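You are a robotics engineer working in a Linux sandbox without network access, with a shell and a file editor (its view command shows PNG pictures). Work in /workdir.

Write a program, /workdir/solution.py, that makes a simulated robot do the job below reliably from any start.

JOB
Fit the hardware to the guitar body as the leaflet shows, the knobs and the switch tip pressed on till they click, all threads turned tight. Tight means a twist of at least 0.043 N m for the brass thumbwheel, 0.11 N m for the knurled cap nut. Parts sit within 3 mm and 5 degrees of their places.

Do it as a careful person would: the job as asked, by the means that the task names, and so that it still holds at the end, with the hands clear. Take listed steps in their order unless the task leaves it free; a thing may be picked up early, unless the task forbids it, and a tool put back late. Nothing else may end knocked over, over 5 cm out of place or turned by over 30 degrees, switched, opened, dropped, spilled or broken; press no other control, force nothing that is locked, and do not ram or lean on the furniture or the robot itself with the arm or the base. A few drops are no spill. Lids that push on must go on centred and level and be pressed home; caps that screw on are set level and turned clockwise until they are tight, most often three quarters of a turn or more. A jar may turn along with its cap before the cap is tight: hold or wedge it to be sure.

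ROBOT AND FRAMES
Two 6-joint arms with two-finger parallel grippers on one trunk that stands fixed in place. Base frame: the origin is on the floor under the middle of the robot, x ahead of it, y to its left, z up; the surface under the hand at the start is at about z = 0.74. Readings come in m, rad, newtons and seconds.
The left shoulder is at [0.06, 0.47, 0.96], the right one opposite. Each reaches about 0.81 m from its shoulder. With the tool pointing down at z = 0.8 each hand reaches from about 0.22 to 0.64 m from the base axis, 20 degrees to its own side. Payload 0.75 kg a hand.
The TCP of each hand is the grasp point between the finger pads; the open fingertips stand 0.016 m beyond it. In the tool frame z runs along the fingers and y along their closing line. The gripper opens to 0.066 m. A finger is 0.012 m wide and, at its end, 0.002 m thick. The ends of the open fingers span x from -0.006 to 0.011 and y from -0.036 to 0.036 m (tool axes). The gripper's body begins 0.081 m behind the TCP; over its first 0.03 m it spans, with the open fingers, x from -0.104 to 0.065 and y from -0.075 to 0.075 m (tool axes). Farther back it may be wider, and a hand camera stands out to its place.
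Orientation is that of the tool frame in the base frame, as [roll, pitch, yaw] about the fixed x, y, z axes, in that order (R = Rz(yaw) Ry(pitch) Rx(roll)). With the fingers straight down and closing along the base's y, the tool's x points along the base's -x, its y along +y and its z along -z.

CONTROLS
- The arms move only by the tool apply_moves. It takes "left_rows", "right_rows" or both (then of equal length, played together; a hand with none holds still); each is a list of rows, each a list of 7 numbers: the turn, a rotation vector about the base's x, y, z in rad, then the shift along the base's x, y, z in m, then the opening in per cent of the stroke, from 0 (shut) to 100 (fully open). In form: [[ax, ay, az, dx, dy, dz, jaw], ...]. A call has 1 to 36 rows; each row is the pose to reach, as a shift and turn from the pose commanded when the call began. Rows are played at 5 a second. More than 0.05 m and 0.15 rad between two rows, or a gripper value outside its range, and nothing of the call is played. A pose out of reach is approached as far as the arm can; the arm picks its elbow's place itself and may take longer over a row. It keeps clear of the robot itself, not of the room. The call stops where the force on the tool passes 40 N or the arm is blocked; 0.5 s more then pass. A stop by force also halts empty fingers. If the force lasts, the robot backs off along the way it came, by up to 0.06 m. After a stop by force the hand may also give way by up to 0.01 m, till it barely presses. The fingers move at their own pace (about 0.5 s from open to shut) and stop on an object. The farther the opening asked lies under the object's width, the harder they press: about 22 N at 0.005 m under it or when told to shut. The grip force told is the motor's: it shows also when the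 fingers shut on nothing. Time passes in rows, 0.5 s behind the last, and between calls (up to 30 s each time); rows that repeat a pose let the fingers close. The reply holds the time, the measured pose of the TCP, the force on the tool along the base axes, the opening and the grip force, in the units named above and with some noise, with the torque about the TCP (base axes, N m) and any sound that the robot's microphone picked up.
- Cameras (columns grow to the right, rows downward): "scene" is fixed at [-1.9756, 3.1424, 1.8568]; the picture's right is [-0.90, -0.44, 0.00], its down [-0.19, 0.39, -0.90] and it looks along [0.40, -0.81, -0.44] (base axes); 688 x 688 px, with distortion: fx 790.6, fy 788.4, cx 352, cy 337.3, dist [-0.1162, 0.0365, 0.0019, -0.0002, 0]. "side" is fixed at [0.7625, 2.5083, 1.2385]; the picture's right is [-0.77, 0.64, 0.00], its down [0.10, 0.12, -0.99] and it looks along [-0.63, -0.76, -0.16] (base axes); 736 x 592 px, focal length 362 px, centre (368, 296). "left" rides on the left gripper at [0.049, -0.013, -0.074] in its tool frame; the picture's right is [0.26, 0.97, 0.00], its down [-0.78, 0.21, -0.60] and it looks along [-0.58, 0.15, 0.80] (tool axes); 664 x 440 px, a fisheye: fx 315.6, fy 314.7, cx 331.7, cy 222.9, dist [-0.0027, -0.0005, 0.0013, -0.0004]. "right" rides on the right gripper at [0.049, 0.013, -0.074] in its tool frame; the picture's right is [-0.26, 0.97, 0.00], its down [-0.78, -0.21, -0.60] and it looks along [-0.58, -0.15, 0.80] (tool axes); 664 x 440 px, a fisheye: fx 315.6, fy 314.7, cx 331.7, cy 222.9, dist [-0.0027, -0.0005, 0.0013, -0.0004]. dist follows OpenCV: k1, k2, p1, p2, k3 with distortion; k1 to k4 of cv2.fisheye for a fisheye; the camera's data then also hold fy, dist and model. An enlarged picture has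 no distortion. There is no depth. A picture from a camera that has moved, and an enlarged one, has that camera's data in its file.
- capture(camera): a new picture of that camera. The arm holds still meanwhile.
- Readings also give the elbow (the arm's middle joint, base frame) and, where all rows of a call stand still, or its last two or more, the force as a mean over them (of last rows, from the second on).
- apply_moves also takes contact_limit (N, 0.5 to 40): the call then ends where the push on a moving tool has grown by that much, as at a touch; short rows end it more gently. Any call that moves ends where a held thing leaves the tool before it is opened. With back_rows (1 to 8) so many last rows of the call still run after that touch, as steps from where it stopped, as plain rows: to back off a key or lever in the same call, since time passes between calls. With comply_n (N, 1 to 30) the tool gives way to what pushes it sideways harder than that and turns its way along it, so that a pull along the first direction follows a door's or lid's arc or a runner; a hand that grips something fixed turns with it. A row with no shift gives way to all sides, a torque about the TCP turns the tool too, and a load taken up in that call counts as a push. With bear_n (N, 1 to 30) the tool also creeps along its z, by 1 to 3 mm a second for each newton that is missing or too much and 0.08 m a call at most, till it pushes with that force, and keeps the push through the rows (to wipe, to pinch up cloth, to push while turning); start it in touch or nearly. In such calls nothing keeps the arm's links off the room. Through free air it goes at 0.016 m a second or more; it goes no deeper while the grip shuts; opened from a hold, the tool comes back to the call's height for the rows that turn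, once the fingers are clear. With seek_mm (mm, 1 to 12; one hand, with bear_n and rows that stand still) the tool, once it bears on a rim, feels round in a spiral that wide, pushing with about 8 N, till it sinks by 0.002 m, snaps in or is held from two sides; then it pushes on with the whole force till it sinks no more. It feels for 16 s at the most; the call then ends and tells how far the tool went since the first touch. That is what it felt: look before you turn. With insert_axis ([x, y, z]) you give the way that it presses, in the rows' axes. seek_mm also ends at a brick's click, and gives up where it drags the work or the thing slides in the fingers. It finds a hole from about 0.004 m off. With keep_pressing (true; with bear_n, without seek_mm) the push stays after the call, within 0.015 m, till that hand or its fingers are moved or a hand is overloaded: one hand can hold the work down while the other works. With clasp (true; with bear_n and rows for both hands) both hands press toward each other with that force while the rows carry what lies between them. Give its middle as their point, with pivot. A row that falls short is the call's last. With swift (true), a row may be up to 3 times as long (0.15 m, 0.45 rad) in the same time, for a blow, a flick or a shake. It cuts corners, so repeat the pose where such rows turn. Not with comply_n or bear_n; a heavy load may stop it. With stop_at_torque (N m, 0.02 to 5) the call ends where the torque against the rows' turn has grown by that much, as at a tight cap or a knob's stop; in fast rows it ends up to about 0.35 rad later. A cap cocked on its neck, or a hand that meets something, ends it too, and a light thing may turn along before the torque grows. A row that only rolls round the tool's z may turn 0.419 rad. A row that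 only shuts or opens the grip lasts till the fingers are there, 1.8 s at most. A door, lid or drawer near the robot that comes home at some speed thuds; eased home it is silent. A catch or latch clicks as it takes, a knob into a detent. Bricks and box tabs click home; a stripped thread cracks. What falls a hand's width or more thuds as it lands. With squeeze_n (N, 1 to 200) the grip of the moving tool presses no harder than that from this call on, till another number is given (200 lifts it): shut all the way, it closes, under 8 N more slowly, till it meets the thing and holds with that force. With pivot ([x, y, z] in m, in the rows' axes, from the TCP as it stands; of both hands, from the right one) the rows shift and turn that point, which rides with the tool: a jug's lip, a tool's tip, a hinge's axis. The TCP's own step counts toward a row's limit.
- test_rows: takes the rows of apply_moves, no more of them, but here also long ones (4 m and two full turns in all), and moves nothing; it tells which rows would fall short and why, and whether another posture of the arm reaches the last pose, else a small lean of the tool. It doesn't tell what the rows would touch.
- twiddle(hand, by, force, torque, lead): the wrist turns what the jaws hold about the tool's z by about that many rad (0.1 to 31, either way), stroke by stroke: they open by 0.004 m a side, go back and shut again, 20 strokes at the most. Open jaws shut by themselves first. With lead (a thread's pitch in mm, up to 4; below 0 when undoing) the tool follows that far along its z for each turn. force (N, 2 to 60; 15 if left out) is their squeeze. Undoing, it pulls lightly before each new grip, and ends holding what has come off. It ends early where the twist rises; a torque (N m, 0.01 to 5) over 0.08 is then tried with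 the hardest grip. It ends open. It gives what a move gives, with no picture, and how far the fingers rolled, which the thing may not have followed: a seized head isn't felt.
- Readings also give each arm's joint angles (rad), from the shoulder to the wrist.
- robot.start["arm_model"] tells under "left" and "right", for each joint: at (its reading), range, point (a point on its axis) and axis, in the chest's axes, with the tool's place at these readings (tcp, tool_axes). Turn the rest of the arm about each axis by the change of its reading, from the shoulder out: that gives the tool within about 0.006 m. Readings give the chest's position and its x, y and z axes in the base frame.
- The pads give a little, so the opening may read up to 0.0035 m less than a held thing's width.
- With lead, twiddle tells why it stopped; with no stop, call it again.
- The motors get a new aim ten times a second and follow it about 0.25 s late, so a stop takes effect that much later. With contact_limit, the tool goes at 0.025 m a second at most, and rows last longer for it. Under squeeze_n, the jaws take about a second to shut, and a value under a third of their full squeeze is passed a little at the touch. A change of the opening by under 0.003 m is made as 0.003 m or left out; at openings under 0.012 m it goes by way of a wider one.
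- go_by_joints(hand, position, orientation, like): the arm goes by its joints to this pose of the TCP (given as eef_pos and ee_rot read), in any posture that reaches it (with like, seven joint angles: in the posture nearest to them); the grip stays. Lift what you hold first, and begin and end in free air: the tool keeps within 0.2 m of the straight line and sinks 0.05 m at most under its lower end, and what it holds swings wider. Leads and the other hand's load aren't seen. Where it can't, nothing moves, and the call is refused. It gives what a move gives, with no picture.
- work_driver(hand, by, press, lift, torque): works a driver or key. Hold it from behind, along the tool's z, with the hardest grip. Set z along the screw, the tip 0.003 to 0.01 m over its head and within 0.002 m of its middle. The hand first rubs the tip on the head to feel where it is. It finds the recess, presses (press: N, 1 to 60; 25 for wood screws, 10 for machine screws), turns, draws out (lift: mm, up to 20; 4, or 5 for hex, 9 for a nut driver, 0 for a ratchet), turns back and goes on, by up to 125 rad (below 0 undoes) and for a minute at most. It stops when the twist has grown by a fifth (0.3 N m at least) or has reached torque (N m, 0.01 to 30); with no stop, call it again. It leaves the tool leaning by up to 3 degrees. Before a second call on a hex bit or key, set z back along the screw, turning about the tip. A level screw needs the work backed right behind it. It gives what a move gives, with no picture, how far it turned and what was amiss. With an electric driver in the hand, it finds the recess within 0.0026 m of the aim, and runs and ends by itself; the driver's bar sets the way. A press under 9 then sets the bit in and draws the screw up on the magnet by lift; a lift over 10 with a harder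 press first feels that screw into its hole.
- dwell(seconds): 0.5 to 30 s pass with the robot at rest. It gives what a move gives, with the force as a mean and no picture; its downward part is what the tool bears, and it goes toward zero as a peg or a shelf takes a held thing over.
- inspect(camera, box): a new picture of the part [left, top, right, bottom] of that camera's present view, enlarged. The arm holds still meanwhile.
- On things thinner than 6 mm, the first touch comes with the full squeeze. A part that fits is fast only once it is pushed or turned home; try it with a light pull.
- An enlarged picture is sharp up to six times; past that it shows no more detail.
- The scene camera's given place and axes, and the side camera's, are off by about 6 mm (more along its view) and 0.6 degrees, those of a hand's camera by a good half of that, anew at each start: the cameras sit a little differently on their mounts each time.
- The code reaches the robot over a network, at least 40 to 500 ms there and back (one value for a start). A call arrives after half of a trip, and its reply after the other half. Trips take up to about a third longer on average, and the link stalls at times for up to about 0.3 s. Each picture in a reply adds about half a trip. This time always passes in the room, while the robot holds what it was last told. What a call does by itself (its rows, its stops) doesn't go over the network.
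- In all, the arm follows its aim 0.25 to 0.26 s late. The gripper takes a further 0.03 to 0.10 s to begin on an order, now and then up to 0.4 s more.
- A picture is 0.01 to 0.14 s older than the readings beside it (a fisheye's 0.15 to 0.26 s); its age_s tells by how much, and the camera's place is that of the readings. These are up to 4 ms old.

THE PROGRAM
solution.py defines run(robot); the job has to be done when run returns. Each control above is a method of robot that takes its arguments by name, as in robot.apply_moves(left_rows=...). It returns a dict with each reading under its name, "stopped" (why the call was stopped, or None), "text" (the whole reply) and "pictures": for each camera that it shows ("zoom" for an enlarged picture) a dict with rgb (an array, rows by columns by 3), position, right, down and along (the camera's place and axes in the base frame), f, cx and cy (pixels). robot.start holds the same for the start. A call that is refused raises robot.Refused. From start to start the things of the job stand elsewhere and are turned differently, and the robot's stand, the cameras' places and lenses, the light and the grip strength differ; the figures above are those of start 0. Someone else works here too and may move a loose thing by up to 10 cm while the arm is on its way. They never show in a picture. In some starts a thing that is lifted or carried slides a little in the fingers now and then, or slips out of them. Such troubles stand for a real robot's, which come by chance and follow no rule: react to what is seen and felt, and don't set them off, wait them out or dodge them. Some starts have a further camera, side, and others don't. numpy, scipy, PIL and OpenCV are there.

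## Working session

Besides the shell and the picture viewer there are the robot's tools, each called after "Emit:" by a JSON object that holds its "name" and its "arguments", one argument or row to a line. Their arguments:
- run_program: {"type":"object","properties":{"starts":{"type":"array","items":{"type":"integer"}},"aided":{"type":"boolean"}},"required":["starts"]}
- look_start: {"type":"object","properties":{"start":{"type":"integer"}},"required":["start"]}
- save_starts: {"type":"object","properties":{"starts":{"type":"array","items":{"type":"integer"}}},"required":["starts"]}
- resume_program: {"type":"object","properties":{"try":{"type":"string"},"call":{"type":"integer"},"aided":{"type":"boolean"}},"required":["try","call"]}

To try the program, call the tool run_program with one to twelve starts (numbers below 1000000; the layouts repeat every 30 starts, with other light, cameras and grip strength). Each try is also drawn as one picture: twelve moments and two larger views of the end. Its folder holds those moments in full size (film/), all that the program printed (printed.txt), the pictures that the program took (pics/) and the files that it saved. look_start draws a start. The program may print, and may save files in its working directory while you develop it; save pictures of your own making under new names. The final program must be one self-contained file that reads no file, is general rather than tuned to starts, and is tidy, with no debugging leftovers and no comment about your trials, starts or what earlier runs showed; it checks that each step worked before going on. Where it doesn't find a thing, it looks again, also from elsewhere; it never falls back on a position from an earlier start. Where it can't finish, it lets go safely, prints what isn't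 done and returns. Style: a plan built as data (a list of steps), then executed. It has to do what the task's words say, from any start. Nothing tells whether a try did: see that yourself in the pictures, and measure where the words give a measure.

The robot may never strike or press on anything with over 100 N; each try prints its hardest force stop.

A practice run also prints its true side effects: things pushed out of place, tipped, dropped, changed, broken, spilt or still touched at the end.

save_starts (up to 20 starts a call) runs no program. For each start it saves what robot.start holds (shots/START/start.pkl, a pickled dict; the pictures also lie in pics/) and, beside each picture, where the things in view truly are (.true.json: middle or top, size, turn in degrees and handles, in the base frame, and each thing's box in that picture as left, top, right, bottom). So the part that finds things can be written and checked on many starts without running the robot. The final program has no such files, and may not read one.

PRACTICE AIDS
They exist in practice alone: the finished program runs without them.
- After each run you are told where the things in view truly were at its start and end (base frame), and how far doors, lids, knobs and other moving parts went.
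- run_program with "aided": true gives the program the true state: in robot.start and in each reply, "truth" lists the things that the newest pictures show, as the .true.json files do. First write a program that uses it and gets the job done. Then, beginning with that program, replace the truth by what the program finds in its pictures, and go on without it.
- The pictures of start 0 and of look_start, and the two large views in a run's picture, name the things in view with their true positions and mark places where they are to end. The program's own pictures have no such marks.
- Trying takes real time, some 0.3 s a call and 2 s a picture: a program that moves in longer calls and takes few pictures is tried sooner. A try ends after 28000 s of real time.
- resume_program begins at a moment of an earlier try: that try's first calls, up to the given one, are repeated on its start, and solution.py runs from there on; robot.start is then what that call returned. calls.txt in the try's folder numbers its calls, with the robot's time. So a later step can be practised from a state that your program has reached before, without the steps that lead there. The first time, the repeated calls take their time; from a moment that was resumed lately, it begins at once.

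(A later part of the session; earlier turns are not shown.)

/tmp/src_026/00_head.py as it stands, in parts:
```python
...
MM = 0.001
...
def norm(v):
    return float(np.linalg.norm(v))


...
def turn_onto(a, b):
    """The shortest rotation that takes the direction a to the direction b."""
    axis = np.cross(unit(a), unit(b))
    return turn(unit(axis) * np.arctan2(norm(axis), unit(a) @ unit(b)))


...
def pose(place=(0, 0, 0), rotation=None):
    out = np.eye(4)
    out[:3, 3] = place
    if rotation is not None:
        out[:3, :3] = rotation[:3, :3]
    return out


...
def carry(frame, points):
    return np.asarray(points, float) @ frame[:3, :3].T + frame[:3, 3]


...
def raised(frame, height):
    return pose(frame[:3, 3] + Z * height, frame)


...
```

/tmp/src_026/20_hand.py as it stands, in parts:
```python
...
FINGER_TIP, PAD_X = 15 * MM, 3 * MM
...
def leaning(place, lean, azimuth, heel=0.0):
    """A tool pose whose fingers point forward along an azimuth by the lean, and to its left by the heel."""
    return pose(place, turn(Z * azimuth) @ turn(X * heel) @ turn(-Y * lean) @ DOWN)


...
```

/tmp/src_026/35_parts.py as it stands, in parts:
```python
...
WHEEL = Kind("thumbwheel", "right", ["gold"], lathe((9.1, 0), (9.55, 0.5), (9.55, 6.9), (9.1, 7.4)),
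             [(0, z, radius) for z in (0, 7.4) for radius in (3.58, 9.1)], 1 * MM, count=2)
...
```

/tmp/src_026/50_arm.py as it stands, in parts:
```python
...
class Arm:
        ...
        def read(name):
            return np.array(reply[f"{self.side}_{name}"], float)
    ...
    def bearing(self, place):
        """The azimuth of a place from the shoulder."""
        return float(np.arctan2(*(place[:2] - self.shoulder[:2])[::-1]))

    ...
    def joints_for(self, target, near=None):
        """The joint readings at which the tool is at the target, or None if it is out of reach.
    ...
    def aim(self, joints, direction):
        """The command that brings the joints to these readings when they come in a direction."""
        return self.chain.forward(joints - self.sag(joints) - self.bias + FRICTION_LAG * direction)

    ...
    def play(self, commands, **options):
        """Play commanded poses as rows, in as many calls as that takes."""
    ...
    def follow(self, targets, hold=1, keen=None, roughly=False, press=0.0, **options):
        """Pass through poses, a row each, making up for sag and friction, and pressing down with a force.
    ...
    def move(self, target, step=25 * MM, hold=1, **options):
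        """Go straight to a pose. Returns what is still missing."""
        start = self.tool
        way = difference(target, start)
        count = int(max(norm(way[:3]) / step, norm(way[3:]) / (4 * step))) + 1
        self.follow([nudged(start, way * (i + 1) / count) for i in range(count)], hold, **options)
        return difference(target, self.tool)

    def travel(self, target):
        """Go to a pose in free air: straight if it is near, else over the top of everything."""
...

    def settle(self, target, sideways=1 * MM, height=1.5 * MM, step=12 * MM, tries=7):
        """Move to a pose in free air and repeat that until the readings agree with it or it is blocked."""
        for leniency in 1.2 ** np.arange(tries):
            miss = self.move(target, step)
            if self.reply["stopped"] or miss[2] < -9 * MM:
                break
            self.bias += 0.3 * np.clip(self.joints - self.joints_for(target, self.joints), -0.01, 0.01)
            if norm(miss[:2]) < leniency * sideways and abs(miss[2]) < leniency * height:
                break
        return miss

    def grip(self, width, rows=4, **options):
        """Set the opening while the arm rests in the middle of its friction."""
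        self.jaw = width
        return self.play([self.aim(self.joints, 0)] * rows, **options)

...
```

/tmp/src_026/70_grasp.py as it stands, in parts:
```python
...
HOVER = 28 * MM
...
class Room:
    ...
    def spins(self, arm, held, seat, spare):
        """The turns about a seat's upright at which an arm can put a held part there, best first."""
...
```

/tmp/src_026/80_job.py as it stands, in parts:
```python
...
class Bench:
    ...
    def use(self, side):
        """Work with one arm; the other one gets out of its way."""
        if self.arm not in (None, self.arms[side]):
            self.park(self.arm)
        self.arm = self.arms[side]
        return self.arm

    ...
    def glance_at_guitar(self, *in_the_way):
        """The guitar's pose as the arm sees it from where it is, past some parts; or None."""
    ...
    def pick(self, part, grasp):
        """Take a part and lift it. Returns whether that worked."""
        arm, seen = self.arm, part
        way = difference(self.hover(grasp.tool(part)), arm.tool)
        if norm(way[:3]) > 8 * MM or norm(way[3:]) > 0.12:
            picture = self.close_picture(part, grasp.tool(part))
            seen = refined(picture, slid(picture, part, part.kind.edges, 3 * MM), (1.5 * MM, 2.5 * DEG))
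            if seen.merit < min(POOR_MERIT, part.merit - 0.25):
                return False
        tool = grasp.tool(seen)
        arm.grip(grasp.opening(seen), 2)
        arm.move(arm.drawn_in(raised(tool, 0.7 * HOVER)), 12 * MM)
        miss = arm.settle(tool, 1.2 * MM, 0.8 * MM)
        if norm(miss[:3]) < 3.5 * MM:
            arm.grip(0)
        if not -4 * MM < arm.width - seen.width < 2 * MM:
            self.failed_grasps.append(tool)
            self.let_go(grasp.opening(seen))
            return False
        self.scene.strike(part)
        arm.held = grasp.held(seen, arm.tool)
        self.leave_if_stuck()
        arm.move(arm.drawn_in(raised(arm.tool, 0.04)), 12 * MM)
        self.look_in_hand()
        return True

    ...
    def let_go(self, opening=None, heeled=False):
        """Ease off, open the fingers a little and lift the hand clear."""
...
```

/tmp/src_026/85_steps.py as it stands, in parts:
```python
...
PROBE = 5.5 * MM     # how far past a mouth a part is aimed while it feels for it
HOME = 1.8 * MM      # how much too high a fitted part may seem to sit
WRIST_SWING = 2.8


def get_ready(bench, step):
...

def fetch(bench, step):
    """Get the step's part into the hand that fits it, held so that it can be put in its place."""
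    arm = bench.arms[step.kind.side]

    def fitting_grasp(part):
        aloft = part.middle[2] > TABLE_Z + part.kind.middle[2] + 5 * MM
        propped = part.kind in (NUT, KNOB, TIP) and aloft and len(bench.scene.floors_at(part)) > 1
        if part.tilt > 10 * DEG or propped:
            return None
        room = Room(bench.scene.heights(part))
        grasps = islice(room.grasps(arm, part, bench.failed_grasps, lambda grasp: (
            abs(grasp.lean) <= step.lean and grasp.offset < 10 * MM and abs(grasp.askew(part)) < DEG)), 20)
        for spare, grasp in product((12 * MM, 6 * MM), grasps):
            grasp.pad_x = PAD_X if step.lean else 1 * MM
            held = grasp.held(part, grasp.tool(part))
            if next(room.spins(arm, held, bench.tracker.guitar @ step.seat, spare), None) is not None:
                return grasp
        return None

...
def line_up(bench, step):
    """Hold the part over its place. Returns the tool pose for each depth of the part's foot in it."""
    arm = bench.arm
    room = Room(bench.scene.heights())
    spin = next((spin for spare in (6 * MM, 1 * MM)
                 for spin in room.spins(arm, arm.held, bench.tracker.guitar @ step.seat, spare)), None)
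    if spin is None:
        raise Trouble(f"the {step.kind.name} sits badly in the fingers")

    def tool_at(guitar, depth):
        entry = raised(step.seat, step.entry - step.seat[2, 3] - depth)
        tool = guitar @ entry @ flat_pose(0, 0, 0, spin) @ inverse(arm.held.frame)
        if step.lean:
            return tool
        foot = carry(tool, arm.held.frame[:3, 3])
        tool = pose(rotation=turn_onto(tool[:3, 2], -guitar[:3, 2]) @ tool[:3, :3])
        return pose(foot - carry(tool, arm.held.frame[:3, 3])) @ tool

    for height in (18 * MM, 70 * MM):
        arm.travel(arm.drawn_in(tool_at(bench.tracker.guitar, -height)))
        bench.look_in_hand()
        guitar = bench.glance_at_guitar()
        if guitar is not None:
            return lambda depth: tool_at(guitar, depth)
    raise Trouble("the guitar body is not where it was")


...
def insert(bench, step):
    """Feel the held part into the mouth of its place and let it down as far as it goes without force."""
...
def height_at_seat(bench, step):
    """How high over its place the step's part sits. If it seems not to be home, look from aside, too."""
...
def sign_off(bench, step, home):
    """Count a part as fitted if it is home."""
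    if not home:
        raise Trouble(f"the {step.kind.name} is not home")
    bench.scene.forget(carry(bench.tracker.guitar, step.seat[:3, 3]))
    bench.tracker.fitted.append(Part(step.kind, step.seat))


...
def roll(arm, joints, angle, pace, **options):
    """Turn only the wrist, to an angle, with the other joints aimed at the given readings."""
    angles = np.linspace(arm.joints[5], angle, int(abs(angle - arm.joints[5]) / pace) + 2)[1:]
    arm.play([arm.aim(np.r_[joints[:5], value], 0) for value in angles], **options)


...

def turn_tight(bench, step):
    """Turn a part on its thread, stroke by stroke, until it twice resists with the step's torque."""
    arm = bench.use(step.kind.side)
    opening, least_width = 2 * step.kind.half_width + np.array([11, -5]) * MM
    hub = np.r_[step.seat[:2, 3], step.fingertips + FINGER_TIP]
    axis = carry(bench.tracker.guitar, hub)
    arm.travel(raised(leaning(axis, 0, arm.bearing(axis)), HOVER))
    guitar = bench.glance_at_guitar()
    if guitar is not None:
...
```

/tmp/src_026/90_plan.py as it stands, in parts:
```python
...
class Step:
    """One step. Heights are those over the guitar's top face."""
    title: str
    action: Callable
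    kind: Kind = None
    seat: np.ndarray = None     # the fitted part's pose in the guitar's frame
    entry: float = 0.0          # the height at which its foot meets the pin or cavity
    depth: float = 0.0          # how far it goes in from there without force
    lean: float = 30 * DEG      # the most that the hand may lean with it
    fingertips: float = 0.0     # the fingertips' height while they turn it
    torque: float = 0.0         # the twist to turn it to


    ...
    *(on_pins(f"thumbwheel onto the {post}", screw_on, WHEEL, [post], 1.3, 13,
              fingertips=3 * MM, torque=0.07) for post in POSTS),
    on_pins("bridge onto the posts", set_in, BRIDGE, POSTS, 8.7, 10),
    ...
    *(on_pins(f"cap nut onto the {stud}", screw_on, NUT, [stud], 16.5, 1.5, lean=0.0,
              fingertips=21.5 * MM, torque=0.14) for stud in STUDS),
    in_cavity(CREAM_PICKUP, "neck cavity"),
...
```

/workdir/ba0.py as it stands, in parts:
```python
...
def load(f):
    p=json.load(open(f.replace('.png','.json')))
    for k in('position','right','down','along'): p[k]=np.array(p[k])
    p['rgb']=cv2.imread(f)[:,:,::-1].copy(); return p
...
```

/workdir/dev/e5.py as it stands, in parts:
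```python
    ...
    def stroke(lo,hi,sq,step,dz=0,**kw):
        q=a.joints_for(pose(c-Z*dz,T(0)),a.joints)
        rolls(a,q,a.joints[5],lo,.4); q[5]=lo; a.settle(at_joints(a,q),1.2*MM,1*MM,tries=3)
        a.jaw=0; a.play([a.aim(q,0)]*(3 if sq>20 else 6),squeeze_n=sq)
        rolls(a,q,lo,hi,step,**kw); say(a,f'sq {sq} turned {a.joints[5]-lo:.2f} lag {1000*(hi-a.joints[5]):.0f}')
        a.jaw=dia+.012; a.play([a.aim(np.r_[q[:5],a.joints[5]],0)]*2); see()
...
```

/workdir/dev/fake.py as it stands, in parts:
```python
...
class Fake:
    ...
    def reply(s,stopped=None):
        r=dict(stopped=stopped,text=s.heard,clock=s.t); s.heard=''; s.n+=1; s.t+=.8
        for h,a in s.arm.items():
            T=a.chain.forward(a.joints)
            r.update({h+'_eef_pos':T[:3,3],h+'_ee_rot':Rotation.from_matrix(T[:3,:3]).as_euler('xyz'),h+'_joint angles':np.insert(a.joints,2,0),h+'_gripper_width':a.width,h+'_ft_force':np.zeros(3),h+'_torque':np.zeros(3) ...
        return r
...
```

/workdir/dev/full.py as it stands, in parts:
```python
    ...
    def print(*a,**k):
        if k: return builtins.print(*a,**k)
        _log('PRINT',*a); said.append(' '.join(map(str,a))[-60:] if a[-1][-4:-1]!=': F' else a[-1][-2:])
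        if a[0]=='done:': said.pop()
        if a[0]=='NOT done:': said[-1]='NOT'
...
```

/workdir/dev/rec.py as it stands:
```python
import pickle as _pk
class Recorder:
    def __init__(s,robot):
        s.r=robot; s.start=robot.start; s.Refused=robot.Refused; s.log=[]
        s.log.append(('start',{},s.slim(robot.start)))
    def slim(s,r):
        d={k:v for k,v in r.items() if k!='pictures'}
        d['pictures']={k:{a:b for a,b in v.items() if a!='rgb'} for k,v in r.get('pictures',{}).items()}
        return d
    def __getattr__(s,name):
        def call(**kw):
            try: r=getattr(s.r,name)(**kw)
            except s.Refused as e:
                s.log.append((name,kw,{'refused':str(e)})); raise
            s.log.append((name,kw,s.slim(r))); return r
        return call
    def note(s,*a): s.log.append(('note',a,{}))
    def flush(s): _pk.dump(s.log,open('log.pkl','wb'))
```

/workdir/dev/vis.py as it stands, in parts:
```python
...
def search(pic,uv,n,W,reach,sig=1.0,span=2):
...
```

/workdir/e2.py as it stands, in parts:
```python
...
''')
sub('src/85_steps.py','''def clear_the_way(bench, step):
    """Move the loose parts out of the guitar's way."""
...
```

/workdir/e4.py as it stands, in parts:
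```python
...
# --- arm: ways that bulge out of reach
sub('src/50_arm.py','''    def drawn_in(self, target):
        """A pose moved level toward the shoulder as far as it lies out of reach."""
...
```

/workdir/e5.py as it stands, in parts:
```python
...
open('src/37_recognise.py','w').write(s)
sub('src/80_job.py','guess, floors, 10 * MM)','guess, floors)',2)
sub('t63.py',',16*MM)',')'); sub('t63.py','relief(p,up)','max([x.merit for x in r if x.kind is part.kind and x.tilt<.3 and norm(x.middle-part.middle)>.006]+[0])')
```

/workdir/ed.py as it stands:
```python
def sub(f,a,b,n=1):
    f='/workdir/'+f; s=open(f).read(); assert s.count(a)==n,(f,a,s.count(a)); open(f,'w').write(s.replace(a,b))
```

View /tmp/a.png

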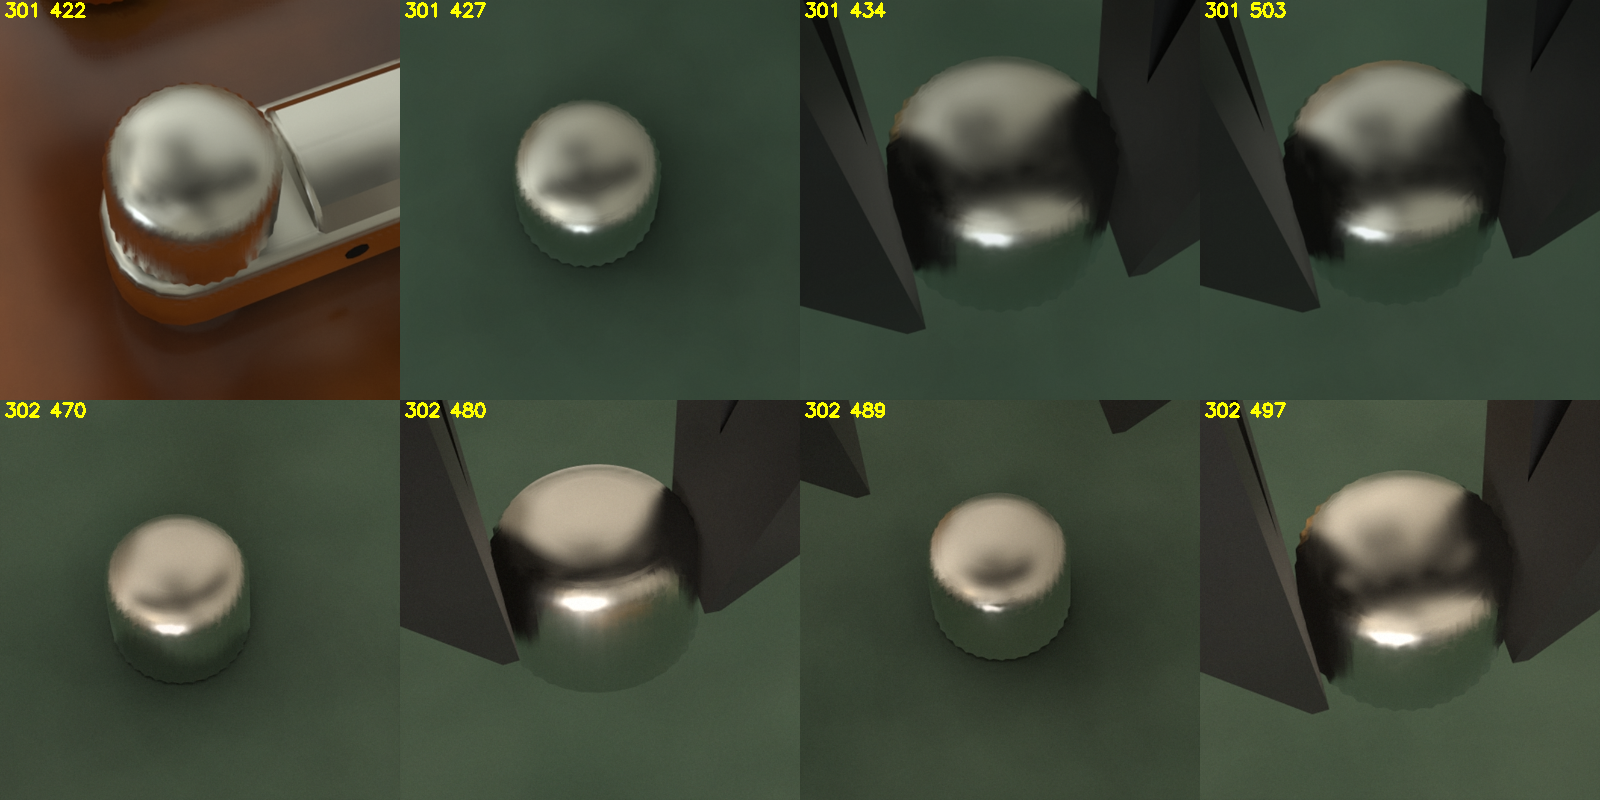

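```bash
cd /workdir && cat > /tmp/e.py <<'E'
from ed import sub
s=open('/workdir/src/85_steps.py').read()
a=s.index('def turn_tight'); 
s=s[:a]+'''def stroke(arm, axis, torque, slow):
    """Grip what stands on an upright axis and turn it clockwise, at most until it resists with a torque.

    In a slow stroke it lies in the middle of the pads, where it can't roll out of them."""
    start, end, pace = (0.0, 1.1, 0.05) if slow else (-WRIST_SWING, WRIST_SWING, 0.2)
    roll(arm, arm.joints_for(leaning(axis, 0, arm.bearing(axis))), start, 0.4)
    tool = pose(axis, turn_onto(arm.tool[:3, 2], -Z) @ arm.tool[:3, :3]) @ pose(-X * 2.5 * MM * slow)
    arm.settle(tool, 1.2 * MM, 1 * MM, tries=4)
    joints = arm.joints_for(tool, arm.joints)
    arm.jaw = 0
    arm.play([arm.aim(joints, 0)] * 3)
    if arm.width > EMPTY_WIDTH:
        roll(arm, joints, end, pace, stop_at_torque=torque)
    return "torque" in (arm.reply["stopped"] or "")


def turn_tight(bench, step, torque, snug):
    """Turn a part on its thread until it has twice resisted with a torque. Returns whether it has.

    Fast strokes run it down; once it is snug, slow ones follow."""
    arm = bench.use(step.kind.side)
    opening = 2 * step.kind.half_width + 11 * MM
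    hub = np.r_[step.seat[:2, 3], step.fingertips + FINGER_TIP]
    axis = carry(bench.tracker.guitar, hub)
    arm.travel(raised(leaning(axis, 0, arm.bearing(axis)), HOVER))
    guitar = bench.glance_at_guitar()
    if guitar is not None:
        axis = carry(guitar, hub)
    arm.jaw = opening
    arm.move(leaning(axis, 0, arm.bearing(axis)), 10 * MM)
    slow_strokes, stops = 3 * snug, 0
    for _ in range(13):
        resisted = stroke(arm, axis, torque, slow_strokes > 0)
        gripped = arm.width > EMPTY_WIDTH
        arm.grip(opening, 2)
        stops = resisted + (stops if slow_strokes > 0 else 0)
        slow_strokes = 3 if resisted else slow_strokes - 1
        if stops == 2 or not gripped:
            break
    arm.move(raised(arm.tool, HOVER), 10 * MM)
    return stops == 2


def screw_on(bench, step):
    """Put a part on its thread and turn it tight, with some torque to spare."""
    with suppress(Stuck):
        fetch(bench, step)
        (insert if step.depth > PROBE else start_thread)(bench, step)
        bench.let_go()
    height = np.inf
    for again, spare in enumerate((0.03, 0.03, 0.03, 0.015, 0.015)):
        tight = turn_tight(bench, step, step.torque + spare, height < HOME)
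        height = height_at_seat(bench, step)
        spins_freely = step.kind is WHEEL and again
        if height == np.inf or (height < HOME and (tight or spins_freely)):
            break
    sign_off(bench, step, tight and height < HOME)


'''
open('/workdir/src/85_steps.py','w').write(s)
sub('src/85_steps.py','WRIST_SWING = 2.8\n','WRIST_SWING = 2.8\nEMPTY_WIDTH = 13 * MM     # fingers that shut farther have no thumbwheel or nut between them\n')
sub('src/90_plan.py','torque=0.07)','torque=0.043)')
sub('src/90_plan.py','''fingertips=21.5 * MM, torque=0.14)''','''fingertips=21.5 * MM, torque=0.11, let_go=4 * MM)''')
sub('src/90_plan.py','''    torque: float = 0.0         # the twist to turn it to
''','''    torque: float = 0.0         # the twist at which it is tight
    let_go: float = 0.0         # how far over its seat it still is when the fingers let it go
''')
sub('src/85_steps.py','''            if next(room.spins(arm, held, bench.tracker.guitar @ step.seat, spare), None) is not None:
''','''            if next(room.spins(arm, held, lowest_in_hand(bench, step), spare), None) is not None:
''')
sub('src/85_steps.py','''for spin in room.spins(arm, arm.held, bench.tracker.guitar @ step.seat, spare)), None)''','''for spin in room.spins(arm, arm.held, lowest_in_hand(bench, step), spare)), None)''')
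sub('src/85_steps.py','''def fetch(bench, step):''','''def lowest_in_hand(bench, step):
    """The pose to which the fingers take the step's part."""
    return raised(bench.tracker.guitar @ step.seat, step.let_go)


def fetch(bench, step):''')
sub('src/50_arm.py','''            if self.reply["stopped"] or miss[2] < -9 * MM:
                break
''','''            if self.reply["stopped"] or miss[2] < -9 * MM or self.stands_on_something(miss):
                break
''')
sub('src/50_arm.py','''    def settle(self, target''','''    def stands_on_something(self, miss):
        """Whether the hand, which misses its target by a step, is held up from below."""
        return miss[2] < -1.2 * MM and self.force[2] > 9

    def settle(self, target''')
sub('src/80_job.py','''        if norm(miss[:3]) < 3.5 * MM:
            arm.grip(0)
''','''        if norm(miss[:3]) < 3.5 * MM:
            if arm.stands_on_something(miss):
                arm.move(raised(arm.tool, 0.8 * MM))
            arm.grip(0)
''')
E
python3 - <<'E'
import sys; sys.path.insert(0,'/workdir')
exec(open('/tmp/e.py').read())
E
cat > t73.py <<'E'
import glob,re,numpy as np
rows=[]
for f in glob.glob('runs/02[1-57]_*/out.txt'):
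    prev=None
    for l in open(f):
        m=re.search(r'move miss \[([^\]]*)\] z ([\d.]+) F \[([^\]]*)\]',l)
        if 'pick>' in l: inpick=True; prev=None
        if re.search(r' grip 0 | pick (True|False)',l): inpick=False
        if m and 'inpick' in dir() and inpick:
            miss=np.array(m[1].split(),float); F=np.array(m[3].split(),float); rows.append((miss[2],F[2],f,l[:14]))
R=np.array([r[:2] for r in rows]); print(len(R))
for lo,hi in((-99,-3.5),(-3.5,-1.2),(-1.2,0),(0,99)):
    s=(R[:,0]>lo)&(R[:,0]<=hi); print(lo,hi,s.sum(),np.percentile(R[s,1],[5,50,80,90,95,99,100]).round(1),(R[s,1]>9).sum())
for r in rows:
    if r[0]<-1.2 and r[1]>9: print(r)
E
python3 t73.py | cut -c1-120 | head -60
```

```text
1429
-99 -3.5 22 [ 0.   1.6  9.2 10.9 12.1 12.6 12.7] 5
-3.5 -1.2 286 [-2.3  1.2  2.   4.  10.2 17.2 21.3] 17
-1.2 0 584 [-1.4  1.2  1.7  1.9  2.1  2.5  2.6] 0
0 99 537 [-2.   1.1  1.6  1.9  2.1  2.6  5.7] 0
(np.float64(-1.7), np.float64(9.5), 'runs/023_start1/out.txt', ' 113.4 #82    ')
(np.float64(-1.7), np.float64(11.9), 'runs/023_start1/out.txt', ' 114.4 #83    ')
(np.float64(-1.7), np.float64(11.8), 'runs/023_start1/out.txt', ' 115.5 #84    ')
(np.float64(-1.7), np.float64(14.0), 'runs/023_start1/out.txt', ' 116.5 #85    ')
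(np.float64(-1.6), np.float64(16.8), 'runs/023_start1/out.txt', ' 117.6 #86    ')
(np.float64(-2.1), np.float64(9.7), 'runs/025_start17/out.txt', ' 832.2 #412   ')
(np.float64(-1.8), np.float64(15.3), 'runs/025_start17/out.txt', ' 833.3 #413   ')
(np.float64(-1.7), np.float64(16.1), 'runs/025_start17/out.txt', ' 834.5 #414   ')
(np.float64(-1.8), np.float64(17.5), 'runs/025_start17/out.txt', ' 835.6 #415   ')
(np.float64(-1.7), np.float64(18.1), 'runs/025_start17/out.txt', ' 836.8 #416   ')
(np.float64(-4.9), np.float64(9.6), 'runs/023_start6/out.txt', ' 648.6 #396   ')
(np.float64(-4.9), np.float64(10.9), 'runs/023_start6/out.txt', ' 649.7 #397   ')
(np.float64(-4.9), np.float64(12.7), 'runs/023_start6/out.txt', ' 650.9 #398   ')
(np.float64(-4.8), np.float64(12.2), 'runs/023_start6/out.txt', ' 653.2 #400   ')
(np.float64(-4.7), np.float64(10.9), 'runs/023_start6/out.txt', ' 654.3 #401   ')
(np.float64(-2.7), np.float64(10.3), 'runs/027_start301/out.txt', ' 109.5 #82    ')
(np.float64(-2.6), np.float64(13.2), 'runs/027_start301/out.txt', ' 110.5 #83    ')
(np.float64(-2.6), np.float64(14.7), 'runs/027_start301/out.txt', ' 111.5 #84    ')
(np.float64(-2.6), np.float64(14.6), 'runs/027_start301/out.txt', ' 112.5 #85    ')
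(np.float64(-2.5), np.float64(17.1), 'runs/027_start301/out.txt', ' 113.4 #86    ')
(np.float64(-2.5), np.float64(21.3), 'runs/027_start301/out.txt', ' 114.4 #87    ')
```

```bash
cd /workdir && sed -i 's/self.force\[2\] > 9$/self.force[2] > 7/' src/50_arm.py && grep -n "force\[2\] > 7" src/50_arm.py && ./mk.sh && (OMP_NUM_THREADS=1 timeout 500 python3 dev/fake.py 0 2  > /tmp/f1.txt 2>&1 & U=1 OMP_NUM_THREADS=1 timeout 500 python3 dev/fake.py 1 > /tmp/f2.txt 2>&1; wait; tail -30 /tmp/f1.txt; tail -40 /tmp/f2.txt); python3 - <<'E'
import pickle
for r in('025_start9','025_start15','025_start17','025_start18','027_start303'):
    S=pickle.load(open(f'/workdir/runs/{r}/log.pkl','rb'))[0][2]; print(r,S['pictures']['scene']['position'])
E
cat runs/026_start303/pics/000_scene.json | head -c 100; echo; grep -h UPSETS= runs/025_start9/solution.py; awk 'length>110 {print FILENAME":"FNR": "length": "$0}' src/*.py
```

```text
230:        return miss[2] < -1.2 * MM and self.force[2] > 7
0 t791 n435 cpu31 yaw-40 put knob 374,-392; put bridge 422,408 || []
2 t890 n494 cpu27 yaw-32 put knob 374,-400; put tailpiece 506,474; put cap nut 422,-450 tilt 90; put cap nut 422,-450; put cap nut 422,-450 || []
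1 t1047 n582 cpu49 yaw-32 put cap nut 430,-400; put thumbwheel 368,-408; put tailpiece 454,352 drop 16 tilt 90; put tailpiece 418,388; put cream pickup 424,394 tilt 90; put cream pickup 424,394; put black pickup 470,370 tilt 90; put black pickup 430,400 || []
025_start9 [-2.5535  2.693   1.9256]
025_start15 [-1.6068  2.2426  2.1884]
025_start17 [-0.6458  2.6382  2.1169]
025_start18 [-1.8636  3.1884  1.9258]
027_start303 [-1.1840e-01  9.0000e-04  1.5098e+00]
{"position": [-0.1184, 0.0009, 1.5098], "right": [0.0101, -0.9999, 0.0], "down": [-0.6638, -0.0067, 
UPSETS=''
UPSETS=['--12--1----','--21---2---','2-11-------','--2---2----']; BATCH='u1'
```

```bash
cd /workdir; ls; cat mk.sh; ls runs | tail -30; diff -r /tmp/src_026 src
```

```text
__pycache__
ba0.pkl
ba0.py
ba1.pkl
ba1.py
calls.py
cmds.pkl
dev
e1.py
e2.py
e3.py
e4.py
e5.py
ed.py
fing.pkl
fing.py
fing2.py
fing3.py
layouts.pkl
lg.sh
mk.sh
mont.py
outl.py
pics
pics1.pkl
pics2.pkl
runs
scenes.pkl
seats.pkl
shots
solution.py
src
st.sh
start0
stiff.pkl
summ.py
summ2.py
t1.pkl
t1.py
t10.py
t11.py
t12.py
t13.py
t14.py
t15.py
t16.py
t17.py
t18.py
t19.py
t2.py
t20.py
t21.py
t22.py
t23.py
t24.py
t25.py
t26.py
t27.py
t28.py
t29.py
t3.py
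t30.py
t31.py
t32.py
t33.py
t34.py
t35.py
t36.py
t37.py
t38.py
t39.py
t4.py
t40.py
t41.py
t42.py
t43.py
t44.py
t45.py
t46.py
t47.py
t48.py
t49.py
t5.py
t50.py
t51.py
t52.py
t53.py
t54.py
t55.py
t56.py
t57.py
t58.py
t59.py
t6.py
t60.py
t61.py
t62.py
t63.py
t64.py
t65.py
t66.py
t67.py
t68.py
t69.py
t7.py
t70.py
t71.py
t72.py
t73.py
t8.py
t9.py
top.npy
#!/bin/sh
# ./mk.sh final | ./mk.sh [steps list] [state file]
cd /workdir
if [ "$1" = final ]; then cat src/*.py > solution.py; else
cat src/*.py dev/rec.py dev/full.py > solution.py
echo "STEPS=[$1]; RESUME='$2'.split()" >> solution.py; fi
python3 -m py_compile solution.py
023_start2
023_start3
023_start4
023_start5
023_start6
024_start31
024_start33
024_start35
024_start36
024_start39
024_start41
025_start15
025_start17
025_start18
025_start9
026_start300
026_start301
026_start302
026_start303
026_start304
026_start305
026_start309
026_start315
026_start317
026_start318
027_start301
027_start302
027_start303
027_start305
028_start303
diff -r /tmp/src_026/50_arm.py src/50_arm.py
227a228,231
>     def stands_on_something(self, miss):
>         """Whether the hand, which misses its target by a step, is held up from below."""
>         return miss[2] < -1.2 * MM and self.force[2] > 7
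> 
232c236
<             if self.reply["stopped"] or miss[2] < -9 * MM:
---
>             if self.reply["stopped"] or miss[2] < -9 * MM or self.stands_on_something(miss):
diff -r /tmp/src_026/80_job.py src/80_job.py
197a198,199
>             if arm.stands_on_something(miss):
>                 arm.move(raised(arm.tool, 0.8 * MM))
diff -r /tmp/src_026/85_steps.py src/85_steps.py
8a9
> EMPTY_WIDTH = 13 * MM     # fingers that shut farther have no thumbwheel or nut between them
79a81,85
> def lowest_in_hand(bench, step):
>     """The pose to which the fingers take the step's part."""
>     return raised(bench.tracker.guitar @ step.seat, step.let_go)
> 
> 
95c101
<             if next(room.spins(arm, held, bench.tracker.guitar @ step.seat, spare), None) is not None:
---
>             if next(room.spins(arm, held, lowest_in_hand(bench, step), spare), None) is not None:
117c123
<                  for spin in room.spins(arm, arm.held, bench.tracker.guitar @ step.seat, spare)), None)
---
>                  for spin in room.spins(arm, arm.held, lowest_in_hand(bench, step), spare)), None)
324,325c330,349
< def turn_tight(bench, step):
<     """Turn a part on its thread, stroke by stroke, until it twice resists with the step's torque."""
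---
> def stroke(arm, axis, torque, slow):
>     """Grip what stands on an upright axis and turn it clockwise, at most until it resists with a torque.
> 
>     In a slow stroke it lies in the middle of the pads, where it can't roll out of them."""
>     start, end, pace = (0.0, 1.1, 0.05) if slow else (-WRIST_SWING, WRIST_SWING, 0.2)
>     roll(arm, arm.joints_for(leaning(axis, 0, arm.bearing(axis))), start, 0.4)
>     tool = pose(axis, turn_onto(arm.tool[:3, 2], -Z) @ arm.tool[:3, :3]) @ pose(-X * 2.5 * MM * slow)
>     arm.settle(tool, 1.2 * MM, 1 * MM, tries=4)
>     joints = arm.joints_for(tool, arm.joints)
>     arm.jaw = 0
>     arm.play([arm.aim(joints, 0)] * 3)
>     if arm.width > EMPTY_WIDTH:
>         roll(arm, joints, end, pace, stop_at_torque=torque)
>     return "torque" in (arm.reply["stopped"] or "")
> 
> 
> def turn_tight(bench, step, torque, snug):
>     """Turn a part on its thread until it has twice resisted with a torque. Returns whether it has.
> 
>     Fast strokes run it down; once it is snug, slow ones follow."""
327c351
<     opening, least_width = 2 * step.kind.half_width + np.array([11, -5]) * MM
---
>     opening = 2 * step.kind.half_width + 11 * MM
336,349c360,363
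<     resisted = False
<     for _ in range(12):
<         start, end, pace = (0.0, 1.0, 0.05) if resisted else (-WRIST_SWING, WRIST_SWING, 0.2)
<         roll(arm, arm.joints_for(leaning(axis, 0, arm.bearing(axis))), start, 0.4)
<         tool = pose(axis, turn_onto(arm.tool[:3, 2], -Z) @ arm.tool[:3, :3])
<         arm.settle(tool, 1.2 * MM, 1 * MM, tries=4)
<         joints = arm.joints_for(tool, arm.joints)
<         arm.jaw = 0
<         arm.play([arm.aim(joints, 0)] * 3)
<         if arm.width > least_width:
<             roll(arm, joints, end, pace, stop_at_torque=step.torque)
<         gripped = arm.width > least_width
<         resisted = "torque" in (arm.reply["stopped"] or "")
<         tight = resisted and start == 0 and arm.joints[5] < 0.6
---
>     slow_strokes, stops = 3 * snug, 0
>     for _ in range(13):
>         resisted = stroke(arm, axis, torque, slow_strokes > 0)
>         gripped = arm.width > EMPTY_WIDTH
351c365,367
<         if tight or not gripped:
---
>         stops = resisted + (stops if slow_strokes > 0 else 0)
>         slow_strokes = 3 if resisted else slow_strokes - 1
>         if stops == 2 or not gripped:
354c370
<     return tight
---
>     return stops == 2
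358c374
<     """Put a part on its thread and turn it tight."""
---
>     """Put a part on its thread and turn it tight, with some torque to spare."""
363,364c379,381
<     for again in range(5):
<         tight = turn_tight(bench, step)
---
>     height = np.inf
>     for again, spare in enumerate((0.03, 0.03, 0.03, 0.015, 0.015)):
>         tight = turn_tight(bench, step, step.torque + spare, height < HOME)
366c383,384
<         if height == np.inf or (height < HOME and (tight or again)):
---
>         spins_freely = step.kind is WHEEL and again
>         if height == np.inf or (height < HOME and (tight or spins_freely)):
diff -r /tmp/src_026/90_plan.py src/90_plan.py
17c17,18
<     torque: float = 0.0         # the twist to turn it to
---
>     torque: float = 0.0         # the twist at which it is tight
>     let_go: float = 0.0         # how far over its seat it still is when the fingers let it go
37c38
<               fingertips=3 * MM, torque=0.07) for post in POSTS),
---
>               fingertips=3 * MM, torque=0.043) for post in POSTS),
41c42
<               fingertips=21.5 * MM, torque=0.14) for stud in STUDS),
---
>               fingertips=21.5 * MM, torque=0.11, let_go=4 * MM) for stud in STUDS),
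```

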